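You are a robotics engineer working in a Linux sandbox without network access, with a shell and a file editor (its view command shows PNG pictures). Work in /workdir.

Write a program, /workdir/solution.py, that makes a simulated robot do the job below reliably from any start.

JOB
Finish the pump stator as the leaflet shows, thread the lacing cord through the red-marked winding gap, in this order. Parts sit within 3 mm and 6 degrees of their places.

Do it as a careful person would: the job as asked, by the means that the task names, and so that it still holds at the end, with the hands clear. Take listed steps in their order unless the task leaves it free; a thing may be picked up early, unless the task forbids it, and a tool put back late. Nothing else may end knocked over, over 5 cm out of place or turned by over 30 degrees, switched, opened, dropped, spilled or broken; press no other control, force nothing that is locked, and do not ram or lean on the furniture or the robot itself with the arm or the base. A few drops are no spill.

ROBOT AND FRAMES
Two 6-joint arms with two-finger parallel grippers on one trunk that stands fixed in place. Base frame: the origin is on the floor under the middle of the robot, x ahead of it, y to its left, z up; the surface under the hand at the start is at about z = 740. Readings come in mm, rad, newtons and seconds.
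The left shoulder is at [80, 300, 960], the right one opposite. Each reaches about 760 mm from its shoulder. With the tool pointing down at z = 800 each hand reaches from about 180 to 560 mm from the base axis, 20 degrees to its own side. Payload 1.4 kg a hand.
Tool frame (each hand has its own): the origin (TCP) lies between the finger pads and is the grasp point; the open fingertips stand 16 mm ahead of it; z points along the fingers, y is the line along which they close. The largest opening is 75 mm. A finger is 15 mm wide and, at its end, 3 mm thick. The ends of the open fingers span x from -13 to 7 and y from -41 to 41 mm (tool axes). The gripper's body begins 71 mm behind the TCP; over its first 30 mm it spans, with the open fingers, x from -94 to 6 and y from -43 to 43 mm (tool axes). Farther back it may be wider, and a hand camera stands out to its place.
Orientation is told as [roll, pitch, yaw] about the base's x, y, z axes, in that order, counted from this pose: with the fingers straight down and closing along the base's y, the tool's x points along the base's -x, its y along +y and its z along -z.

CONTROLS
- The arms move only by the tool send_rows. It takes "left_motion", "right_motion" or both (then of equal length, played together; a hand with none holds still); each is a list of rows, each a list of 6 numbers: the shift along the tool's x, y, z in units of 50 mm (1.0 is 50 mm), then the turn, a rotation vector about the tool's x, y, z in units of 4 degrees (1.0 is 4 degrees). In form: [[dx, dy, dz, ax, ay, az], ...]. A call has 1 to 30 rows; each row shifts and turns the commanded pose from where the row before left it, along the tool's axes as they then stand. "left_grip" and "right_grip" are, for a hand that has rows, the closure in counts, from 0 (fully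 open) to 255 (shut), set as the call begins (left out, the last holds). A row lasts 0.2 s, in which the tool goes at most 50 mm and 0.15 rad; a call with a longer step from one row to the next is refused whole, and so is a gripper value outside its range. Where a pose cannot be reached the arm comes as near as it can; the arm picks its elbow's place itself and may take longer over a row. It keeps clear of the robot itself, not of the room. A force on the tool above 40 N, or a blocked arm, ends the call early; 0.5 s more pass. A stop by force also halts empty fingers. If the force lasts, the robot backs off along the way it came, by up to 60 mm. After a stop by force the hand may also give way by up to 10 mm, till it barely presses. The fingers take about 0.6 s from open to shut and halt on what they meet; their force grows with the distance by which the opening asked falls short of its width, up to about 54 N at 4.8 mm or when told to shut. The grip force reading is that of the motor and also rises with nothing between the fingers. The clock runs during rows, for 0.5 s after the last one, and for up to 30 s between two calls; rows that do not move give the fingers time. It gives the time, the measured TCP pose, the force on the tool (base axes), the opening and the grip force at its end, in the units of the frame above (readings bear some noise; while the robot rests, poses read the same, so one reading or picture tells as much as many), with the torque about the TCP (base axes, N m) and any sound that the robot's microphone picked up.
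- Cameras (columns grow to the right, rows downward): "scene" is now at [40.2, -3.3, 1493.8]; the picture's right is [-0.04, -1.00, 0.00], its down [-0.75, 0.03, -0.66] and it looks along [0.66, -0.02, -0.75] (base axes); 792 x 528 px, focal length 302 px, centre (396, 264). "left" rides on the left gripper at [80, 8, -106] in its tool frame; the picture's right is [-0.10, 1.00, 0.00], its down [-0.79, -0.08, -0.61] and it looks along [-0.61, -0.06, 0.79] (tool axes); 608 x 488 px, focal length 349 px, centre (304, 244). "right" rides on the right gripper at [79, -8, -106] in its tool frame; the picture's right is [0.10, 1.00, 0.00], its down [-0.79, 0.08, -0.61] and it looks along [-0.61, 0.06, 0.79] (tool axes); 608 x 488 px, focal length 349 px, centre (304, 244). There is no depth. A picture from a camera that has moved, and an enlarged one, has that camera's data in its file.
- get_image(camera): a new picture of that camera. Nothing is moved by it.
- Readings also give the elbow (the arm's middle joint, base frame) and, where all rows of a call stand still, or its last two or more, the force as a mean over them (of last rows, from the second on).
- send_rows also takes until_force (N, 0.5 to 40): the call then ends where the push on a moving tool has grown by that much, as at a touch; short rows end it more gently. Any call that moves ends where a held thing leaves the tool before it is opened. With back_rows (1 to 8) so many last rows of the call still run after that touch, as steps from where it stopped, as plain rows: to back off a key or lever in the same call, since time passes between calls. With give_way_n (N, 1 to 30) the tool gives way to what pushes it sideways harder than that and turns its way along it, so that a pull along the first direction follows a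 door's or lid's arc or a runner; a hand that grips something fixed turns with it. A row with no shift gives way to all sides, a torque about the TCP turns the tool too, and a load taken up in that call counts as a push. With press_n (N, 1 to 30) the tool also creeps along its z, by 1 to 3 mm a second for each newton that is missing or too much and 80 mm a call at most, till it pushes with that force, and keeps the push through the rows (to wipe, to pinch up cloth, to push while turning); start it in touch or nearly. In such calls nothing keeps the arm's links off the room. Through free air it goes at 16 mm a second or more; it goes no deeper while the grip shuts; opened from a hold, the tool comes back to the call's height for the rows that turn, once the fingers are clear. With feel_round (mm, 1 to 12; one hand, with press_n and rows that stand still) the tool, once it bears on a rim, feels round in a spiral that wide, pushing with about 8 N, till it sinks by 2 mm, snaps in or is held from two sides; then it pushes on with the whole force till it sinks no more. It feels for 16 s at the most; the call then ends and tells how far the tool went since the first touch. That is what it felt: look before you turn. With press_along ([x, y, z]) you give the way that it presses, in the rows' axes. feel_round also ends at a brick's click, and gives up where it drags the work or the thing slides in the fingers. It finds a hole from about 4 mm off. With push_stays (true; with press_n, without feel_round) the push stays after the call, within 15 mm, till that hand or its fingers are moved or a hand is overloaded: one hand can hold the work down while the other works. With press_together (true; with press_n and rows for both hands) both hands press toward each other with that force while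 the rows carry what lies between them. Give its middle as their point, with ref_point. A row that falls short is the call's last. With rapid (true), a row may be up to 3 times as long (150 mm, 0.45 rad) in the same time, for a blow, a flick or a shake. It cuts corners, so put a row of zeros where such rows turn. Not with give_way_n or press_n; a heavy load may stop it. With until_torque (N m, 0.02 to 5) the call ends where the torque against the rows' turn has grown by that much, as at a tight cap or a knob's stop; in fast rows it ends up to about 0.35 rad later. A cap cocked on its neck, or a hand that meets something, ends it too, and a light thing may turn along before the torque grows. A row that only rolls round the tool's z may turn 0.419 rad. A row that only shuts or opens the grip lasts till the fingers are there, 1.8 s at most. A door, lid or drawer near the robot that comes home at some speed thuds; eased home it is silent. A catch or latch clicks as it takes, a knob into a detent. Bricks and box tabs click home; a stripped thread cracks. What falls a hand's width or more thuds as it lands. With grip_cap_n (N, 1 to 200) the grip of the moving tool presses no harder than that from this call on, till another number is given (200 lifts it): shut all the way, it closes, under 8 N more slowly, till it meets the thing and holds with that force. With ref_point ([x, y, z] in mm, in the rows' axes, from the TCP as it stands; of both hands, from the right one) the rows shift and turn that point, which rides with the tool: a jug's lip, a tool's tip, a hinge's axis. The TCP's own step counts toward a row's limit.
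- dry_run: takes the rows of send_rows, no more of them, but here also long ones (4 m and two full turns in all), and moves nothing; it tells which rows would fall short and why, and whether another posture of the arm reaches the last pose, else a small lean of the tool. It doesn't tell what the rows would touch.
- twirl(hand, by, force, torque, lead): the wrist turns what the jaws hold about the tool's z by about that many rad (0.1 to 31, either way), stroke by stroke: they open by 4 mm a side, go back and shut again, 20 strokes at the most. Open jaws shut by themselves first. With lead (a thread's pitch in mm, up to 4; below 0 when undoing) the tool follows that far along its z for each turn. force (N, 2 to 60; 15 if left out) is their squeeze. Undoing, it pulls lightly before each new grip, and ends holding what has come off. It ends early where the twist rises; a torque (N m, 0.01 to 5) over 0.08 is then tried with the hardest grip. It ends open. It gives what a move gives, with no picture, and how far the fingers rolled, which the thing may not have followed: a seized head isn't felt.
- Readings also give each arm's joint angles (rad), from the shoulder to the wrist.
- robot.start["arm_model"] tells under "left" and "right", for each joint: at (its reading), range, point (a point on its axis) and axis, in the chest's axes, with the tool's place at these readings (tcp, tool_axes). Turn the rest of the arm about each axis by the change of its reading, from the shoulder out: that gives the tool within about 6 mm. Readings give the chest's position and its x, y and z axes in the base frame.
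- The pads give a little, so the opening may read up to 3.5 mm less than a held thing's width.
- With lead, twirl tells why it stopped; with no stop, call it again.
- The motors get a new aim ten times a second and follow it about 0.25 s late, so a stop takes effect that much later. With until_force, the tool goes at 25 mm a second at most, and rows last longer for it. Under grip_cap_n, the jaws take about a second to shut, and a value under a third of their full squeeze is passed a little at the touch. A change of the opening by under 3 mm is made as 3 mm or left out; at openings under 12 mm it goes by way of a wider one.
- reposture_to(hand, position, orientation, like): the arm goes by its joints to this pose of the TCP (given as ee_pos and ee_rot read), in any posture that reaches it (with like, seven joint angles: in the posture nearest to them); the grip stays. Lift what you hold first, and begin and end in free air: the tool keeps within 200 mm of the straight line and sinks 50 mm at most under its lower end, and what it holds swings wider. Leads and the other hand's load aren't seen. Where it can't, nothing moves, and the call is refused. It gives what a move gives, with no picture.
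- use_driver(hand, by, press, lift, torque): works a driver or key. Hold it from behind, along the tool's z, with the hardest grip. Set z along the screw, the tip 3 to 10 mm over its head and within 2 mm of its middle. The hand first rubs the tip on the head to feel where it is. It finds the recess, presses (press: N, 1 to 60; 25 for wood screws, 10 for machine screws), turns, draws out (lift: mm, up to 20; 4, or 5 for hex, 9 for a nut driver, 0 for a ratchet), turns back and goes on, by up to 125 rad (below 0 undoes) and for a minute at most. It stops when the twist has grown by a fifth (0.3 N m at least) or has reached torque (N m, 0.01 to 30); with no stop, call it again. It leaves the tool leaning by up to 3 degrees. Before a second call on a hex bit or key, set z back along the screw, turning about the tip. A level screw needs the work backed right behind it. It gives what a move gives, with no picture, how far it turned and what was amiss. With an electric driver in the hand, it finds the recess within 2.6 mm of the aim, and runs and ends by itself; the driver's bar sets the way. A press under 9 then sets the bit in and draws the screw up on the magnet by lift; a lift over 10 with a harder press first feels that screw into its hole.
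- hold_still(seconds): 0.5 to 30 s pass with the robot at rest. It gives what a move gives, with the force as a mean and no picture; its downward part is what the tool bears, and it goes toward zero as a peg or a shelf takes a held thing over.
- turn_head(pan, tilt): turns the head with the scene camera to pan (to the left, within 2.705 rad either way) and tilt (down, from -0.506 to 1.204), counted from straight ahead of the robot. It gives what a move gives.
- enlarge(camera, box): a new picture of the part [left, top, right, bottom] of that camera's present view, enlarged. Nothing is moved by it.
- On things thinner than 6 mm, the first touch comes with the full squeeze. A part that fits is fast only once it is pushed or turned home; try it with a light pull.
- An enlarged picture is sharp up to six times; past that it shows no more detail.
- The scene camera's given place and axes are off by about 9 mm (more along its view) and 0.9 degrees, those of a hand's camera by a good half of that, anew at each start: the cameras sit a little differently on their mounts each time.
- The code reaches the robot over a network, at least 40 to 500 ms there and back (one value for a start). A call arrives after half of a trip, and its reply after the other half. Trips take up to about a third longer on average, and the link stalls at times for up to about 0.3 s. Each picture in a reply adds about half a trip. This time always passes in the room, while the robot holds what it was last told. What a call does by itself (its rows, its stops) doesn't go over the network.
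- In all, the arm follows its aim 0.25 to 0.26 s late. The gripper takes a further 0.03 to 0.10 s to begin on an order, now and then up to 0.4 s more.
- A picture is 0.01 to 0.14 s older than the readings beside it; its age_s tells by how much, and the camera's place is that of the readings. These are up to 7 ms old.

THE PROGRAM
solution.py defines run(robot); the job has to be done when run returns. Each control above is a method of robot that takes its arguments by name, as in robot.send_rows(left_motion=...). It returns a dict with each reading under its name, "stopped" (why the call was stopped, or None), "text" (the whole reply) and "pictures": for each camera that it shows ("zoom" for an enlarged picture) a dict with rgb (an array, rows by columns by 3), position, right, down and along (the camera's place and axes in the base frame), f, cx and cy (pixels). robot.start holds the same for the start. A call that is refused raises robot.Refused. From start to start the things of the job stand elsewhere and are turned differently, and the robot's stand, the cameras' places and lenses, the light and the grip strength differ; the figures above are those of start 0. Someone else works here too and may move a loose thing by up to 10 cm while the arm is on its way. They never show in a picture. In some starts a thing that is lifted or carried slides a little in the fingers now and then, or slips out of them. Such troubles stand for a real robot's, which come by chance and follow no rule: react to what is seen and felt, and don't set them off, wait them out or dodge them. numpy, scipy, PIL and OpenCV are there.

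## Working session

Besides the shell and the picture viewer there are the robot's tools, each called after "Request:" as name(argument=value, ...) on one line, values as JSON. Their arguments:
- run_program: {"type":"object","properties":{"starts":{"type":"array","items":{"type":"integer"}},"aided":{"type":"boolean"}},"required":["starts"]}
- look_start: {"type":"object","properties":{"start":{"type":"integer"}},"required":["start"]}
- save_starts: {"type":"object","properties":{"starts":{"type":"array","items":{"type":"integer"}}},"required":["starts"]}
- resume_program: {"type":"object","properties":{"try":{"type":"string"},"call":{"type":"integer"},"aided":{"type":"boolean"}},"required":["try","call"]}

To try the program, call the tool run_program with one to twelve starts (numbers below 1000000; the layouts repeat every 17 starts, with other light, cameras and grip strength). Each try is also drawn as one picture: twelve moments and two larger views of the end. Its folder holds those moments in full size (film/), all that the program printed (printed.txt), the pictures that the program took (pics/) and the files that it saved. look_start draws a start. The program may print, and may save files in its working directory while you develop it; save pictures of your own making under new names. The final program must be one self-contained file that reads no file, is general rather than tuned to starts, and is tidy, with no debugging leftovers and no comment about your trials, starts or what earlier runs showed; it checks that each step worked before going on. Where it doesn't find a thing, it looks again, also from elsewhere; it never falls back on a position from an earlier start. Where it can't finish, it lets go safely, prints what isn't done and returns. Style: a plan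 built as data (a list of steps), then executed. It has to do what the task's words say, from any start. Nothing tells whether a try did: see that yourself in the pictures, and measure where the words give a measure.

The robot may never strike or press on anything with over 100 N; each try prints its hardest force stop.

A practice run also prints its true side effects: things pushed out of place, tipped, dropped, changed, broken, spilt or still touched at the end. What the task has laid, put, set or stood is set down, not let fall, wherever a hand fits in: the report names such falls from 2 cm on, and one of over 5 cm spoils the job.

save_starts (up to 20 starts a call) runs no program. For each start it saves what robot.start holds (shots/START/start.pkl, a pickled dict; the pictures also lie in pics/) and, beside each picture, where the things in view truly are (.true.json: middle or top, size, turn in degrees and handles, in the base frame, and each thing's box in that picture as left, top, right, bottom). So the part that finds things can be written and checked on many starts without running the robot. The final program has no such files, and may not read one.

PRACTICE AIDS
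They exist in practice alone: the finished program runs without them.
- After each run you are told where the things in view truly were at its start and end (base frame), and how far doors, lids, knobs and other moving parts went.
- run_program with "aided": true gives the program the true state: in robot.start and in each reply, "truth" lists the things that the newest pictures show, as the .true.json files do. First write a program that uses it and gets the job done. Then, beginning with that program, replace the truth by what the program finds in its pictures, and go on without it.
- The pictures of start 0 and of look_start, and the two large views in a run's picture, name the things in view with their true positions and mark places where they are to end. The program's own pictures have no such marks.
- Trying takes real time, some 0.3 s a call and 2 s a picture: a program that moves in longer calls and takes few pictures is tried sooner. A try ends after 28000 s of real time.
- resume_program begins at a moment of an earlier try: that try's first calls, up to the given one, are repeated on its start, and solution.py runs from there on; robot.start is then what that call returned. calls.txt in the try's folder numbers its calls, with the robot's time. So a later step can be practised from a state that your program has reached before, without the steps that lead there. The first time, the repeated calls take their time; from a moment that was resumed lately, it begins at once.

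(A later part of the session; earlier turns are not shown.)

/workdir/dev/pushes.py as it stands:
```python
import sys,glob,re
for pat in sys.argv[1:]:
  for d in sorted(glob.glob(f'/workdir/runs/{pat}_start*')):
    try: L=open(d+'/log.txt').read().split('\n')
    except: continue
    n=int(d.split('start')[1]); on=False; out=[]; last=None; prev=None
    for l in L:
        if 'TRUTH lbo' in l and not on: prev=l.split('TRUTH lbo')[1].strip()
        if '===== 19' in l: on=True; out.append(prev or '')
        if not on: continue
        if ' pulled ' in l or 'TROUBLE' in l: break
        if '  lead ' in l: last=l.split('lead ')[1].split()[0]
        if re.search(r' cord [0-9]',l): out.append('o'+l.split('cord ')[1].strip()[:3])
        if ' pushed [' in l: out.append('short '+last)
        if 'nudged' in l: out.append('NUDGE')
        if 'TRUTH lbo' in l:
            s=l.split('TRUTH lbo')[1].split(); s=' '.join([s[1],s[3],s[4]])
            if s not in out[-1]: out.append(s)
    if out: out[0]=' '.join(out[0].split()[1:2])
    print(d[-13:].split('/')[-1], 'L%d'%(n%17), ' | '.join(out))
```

```bash
cd /workdir; grep -E "=====|TRUTH|TROUBLE| chain |SEATED|bite|closed|cord |RELEASE|STOPPED|SLID|nudged| tow " runs/063_start134/log.txt | sed -n '/===== 17/,$p' | grep -v "chain = " | cut -c1-150 | awk '{k=$4$5$6$7$8$9; if(k!=p)print; p=k}' | head -90; cd dev; ./py pushes.py 063 | cut -c1-200
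```

```text
  181 c33 t104 ===== 17 finding the bodkin cpu 29 MB 147 
  282 c38 t129 TRUTH lacing bodkin [ -72. -163.  -81.] t18 y-88 
  282 c38 t129 ===== 18 bodkin in the marked gap cpu 46 MB 158 
  300 c38 t129 chain 7.34 [('right', 142)] 12.00 
  325 c47 t156 closed 3.50 [ 0.14  0.73 -0.21  0.21 -0.22  0.15] [-0.97 -0.34  0.54] 
  346 c51 t165 chain 3.00 [('right', 204)] 12.00 
  458 c82 t212 RELEASE True ((12.199659589008423), ([ 0.03, -0.03, -0.13])) 
  528 c86 t218 SEATED 0.74 73 [   4.97    0.83   12.51   -0.06    1.59 -179.99] 
  528 c86 t218 TRUTH lbo a-135.7 r58.7 z1 t0 y-137 
  528 c86 t218 ===== 19 drawing the bodkin out of the gap cpu 76 MB 158 
  554 c96 t251 cord 2.40 
  595 c115 t281 SEATED 0.80 61 [   5.01    1.81   -3.7     0.      1.89 -179.98] 
  595 c115 t281 TRUTH lbo a-133.1 r42.4 z1 t0 y-137 
  595 c115 t281 bite 17.90 
  614 c125 t304 closed 0.00 [ 2.77 -0.91 -5.65  0.16 -0.38  0.02] [-2.7  -2.44 -0.39] [ov56]
  637 c130 t312 SEATED 0.74 50 [   4.98  -12.21    0.67    0.02  -35.6  -176.44] 
  637 c130 t312 TRUTH lbo a-135.9 r44.6 z1 t0 y-112 
  650 c131 t312 TROUBLE no finger reaches the lacing bodkin Traceback (most recent call last):
  687 c150 t360 cord 2.40 
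  717 c161 t378 SEATED 0.81 54 [  5.02 -12.99  -0.67   0.06  35.81 176.4 ] 
  717 c161 t378 TRUTH lbo a-137.8 r43.2 z1 t0 y-113 
  725 c162 t378 TROUBLE no finger reaches the lacing bodkin Traceback (most recent call last):
    bite = edge - (Stator.OUTSIDE - Bodkin.LENGTH + self.look_over(seat, wide))
  754 c180 t426 cord 2.80 
  776 c189 t442 SEATED 0.74 48 [  5.04  -6.11  -5.07   0.08  19.23 178.96] 
  776 c189 t442 TRUTH lbo a-135.0 r41.0 z1 t0 y-123 
  776 c189 t442 bite 19.26 
  797 c202 t475 closed 0.00 [-11.74 -23.09  32.13  -3.69   3.55  -0.46] [-12.58  -6.69  27.32] [ov78]
  813 c207 t483 SEATED 0.74 48 [  5.04  -5.97  -5.07   0.07  18.95 179.  ] 
  813 c207 t483 TRUTH lbo a-135.0 r41.0 z1 t0 y-123 
  833 c222 t515 cord 2.10 
  848 c229 t525 SEATED 0.81 56 [   5.01   -0.77   -6.88    0.     -0.16 -179.99] 
  848 c229 t525 TRUTH lbo a-136.0 r38.9 z1 t0 y-136 
  848 c229 t525 bite 21.07 
  864 c238 t549 closed 0.00 [-12.69 -20.89  32.95  -2.49   2.22  -1.08] [-6.71 -8.15 21.07] [ov90]
  877 c243 t557 SEATED 0.81 35 [ 5.    0.07 -7.04  0.65 -0.   -0.  ] 
  877 c243 t557 TRUTH lbo a-136.0 r38.9 z1 t0 y-136 
  892 c254 t583 cord 2.80 
  907 c261 t593 SEATED 0.77 55 [   5.01   -0.7    -6.88    0.     -0.07 -180.  ] 
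  907 c261 t593 TRUTH lbo a-136.0 r38.9 z1 t0 y-136 
  907 c261 t593 bite 21.08 
  922 c270 t618 closed 0.00 [-12.52 -19.06  33.57  -2.06   2.6   -0.67] [-7.99 -8.04 20.39] [ov102]
  934 c275 t626 SEATED 0.80 35 [ 5.    0.11 -7.15  0.69 -0.01 -0.  ] 
  934 c275 t626 TRUTH lbo a-136.0 r38.9 z1 t0 y-136 
  949 c288 t655 cord 3.10 
  963 c295 t664 SEATED 0.78 54 [   5.01   -0.75   -6.87   -0.     -0.12 -179.99] 
  963 c295 t664 TRUTH lbo a-136.0 r38.9 z1 t0 y-136 
  963 c295 t664 bite 21.07 
  978 c304 t688 closed 0.00 [-14.29 -19.49  33.87  -2.72   2.95  -1.26] [-8.42 -7.75 22.42] [ov114]
  991 c309 t696 SEATED 0.84 54 [  5.    -3.31  -6.78   0.     4.1  179.95] 
  991 c309 t696 TRUTH lbo a-136.0 r38.9 z1 t0 y-136 
 1006 c320 t724 cord 2.40 
 1019 c327 t734 SEATED 0.81 50 [  5.01  -2.86  -6.83   0.01   3.35 179.96] 
 1019 c327 t734 TRUTH lbo a-136.0 r38.9 z1 t0 y-136 
 1019 c327 t734 bite 21.03 
 1033 c336 t758 closed 0.00 [-15.   -16.8   33.77  -2.89   2.75  -0.68] [-9.59 -6.63 22.52] [ov126]
 1045 c341 t766 SEATED 0.77 49 [  5.    -3.26  -6.79   0.     4.03 179.95] 
 1045 c341 t766 TRUTH lbo a-136.0 r38.9 z1 t0 y-136 
 1062 c356 t798 cord 3.10 
 1075 c364 t809 SEATED 0.83 53 [  5.    -3.32  -6.81   0.     4.12 179.95] 
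 1075 c364 t809 TRUTH lbo a-136.0 r38.9 z1 t0 y-136 
 1075 c364 t809 bite 21.00 
 1090 c373 t832 closed 0.00 [ 18.78  12.21 -27.89   1.58  -2.66   0.42] [-2.27 -1.54  5.65] [ov138]
 1102 c378 t840 SEATED 0.28 12 [ 4.    0.2  -7.   -0.59  0.59 90.  ] 
 1102 c378 t840 TRUTH lbo a-143.6 r23.6 z-28 t58 y-124 
 1120 c382 t853 SEATED 0.27 37 [-13.93   9.31   5.81   7.72  21.48   1.48] 
 1120 c382 t853 TRUTH lbo a-143.6 r23.6 z-28 t58 y-124 
 1139 c386 t868 SEATED 0.21 21 [-11.77  -8.6   11.58 -10.74  21.43  -2.03] 
 1139 c386 t868 TRUTH lbo a-143.6 r23.6 z-28 t58 y-124 
 1162 c391 t891 SEATED 0.25 35 [   4.99   -3.25   11.25    0.03   -9.17 -179.76] 
 1162 c391 t891 TRUTH lbo a-143.6 r23.6 z-28 t58 y-124 
 1166 c392 t891 TROUBLE the lacing bodkin is not where it should be Traceback (most recent call last):
 1178 c395 t905 SEATED 0.29 42 [  4.01 -12.29  -4.76 -14.    14.    89.21] 
 1178 c395 t905 TRUTH lbo a-143.6 r23.6 z-28 t58 y-124 
 1195 c399 t920 SEATED 0.23 32 [  4.98  -8.73   3.34 -16.    -0.03   0.01] 
 1195 c399 t920 TRUTH lbo a-143.6 r23.6 z-28 t58 y-124 
 1215 c404 t944 SEATED 0.22 34 [-15.16   7.53   1.81   7.45  21.37   1.38] 
 1215 c404 t944 TRUTH lbo a-143.6 r23.6 z-28 t58 y-124 
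 1302 c462 t1073 TROUBLE the lacing bodkin is not where it should be Traceback (most recent call last):
 1302 c462 t1073 SEATED 0.00 0 [ 5. -0. -7.  0.  0.  0.] 
 1302 c462 t1073 TRUTH  
 1311 c465 t1079 SEATED 0.32 27 [-15.13   8.4    2.68   4.73  21.55   0.89] 
 1311 c465 t1079 TRUTH lbo a-143.6 r23.6 z-28 t58 y-124 
 1330 c469 t1091 SEATED 0.43 30 [  5.02 -10.4    0.66 -17.34  -0.     0.  ] 
 1330 c469 t1091 TRUTH lbo a-143.6 r23.6 z-28 t58 y-124 
 1408 c525 t1210 TROUBLE the lacing bodkin is not where it should be Traceback (most recent call last):
 1408 c525 t1210 SEATED 0.00 0 [ 5. -0. -7.  0.  0.  0.] 
 1408 c525 t1210 TRUTH  
 1418 c528 t1217 SEATED 0.21 16 [  5.03 -13.74  -0.01 -22.94   0.01  -0.  ] 
 1418 c528 t1217 TRUTH lbo a-143.6 r23.6 z-28 t58 y-124 
063_start0 L0 r60.8 | o2.3 | short 0.52 | r41.0 t0 y-133
063_start101 L16 r65.1 | o2.6 | short 0.78 | r45.3 t0 y-132
063_start118 L16 r56.6 | o2.9 | short 0.84 | r42.4 t90 y-133
063_start134 L15 r58.7 | o2.4 | short 2.45 | r42.4 t0 y-137 | r44.6 t0 y-112
063_start18 L1 r57.3 | o2.7 | short 1.49 | r45.3 t90 y-130
063_start19 L2 r58.0 | o2.3 | short 1.32 | r42.4 t0 y-132
063_start20 L3 r62.2 | o1.9 | short 0.46 | r42.4 t90 y-127
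063_start23 L6 r65.8 | o2.2 | short 1.53 | r41.0 t0 y-134
063_start27 L10 r60.8 | o2.1 | short 1.14 | r42.4 t0 y-133
063_start322 L16 r62.9 | o2.1 | short 0.84 | r42.4 t90 y-130
063_start7 L7 r58.0 | o2.1 | short 3.39 | r41.7 t0 y-134
063_start84 L16 r65.1 | o2.6 | short 0.83 | r43.9 t90 y-133
```

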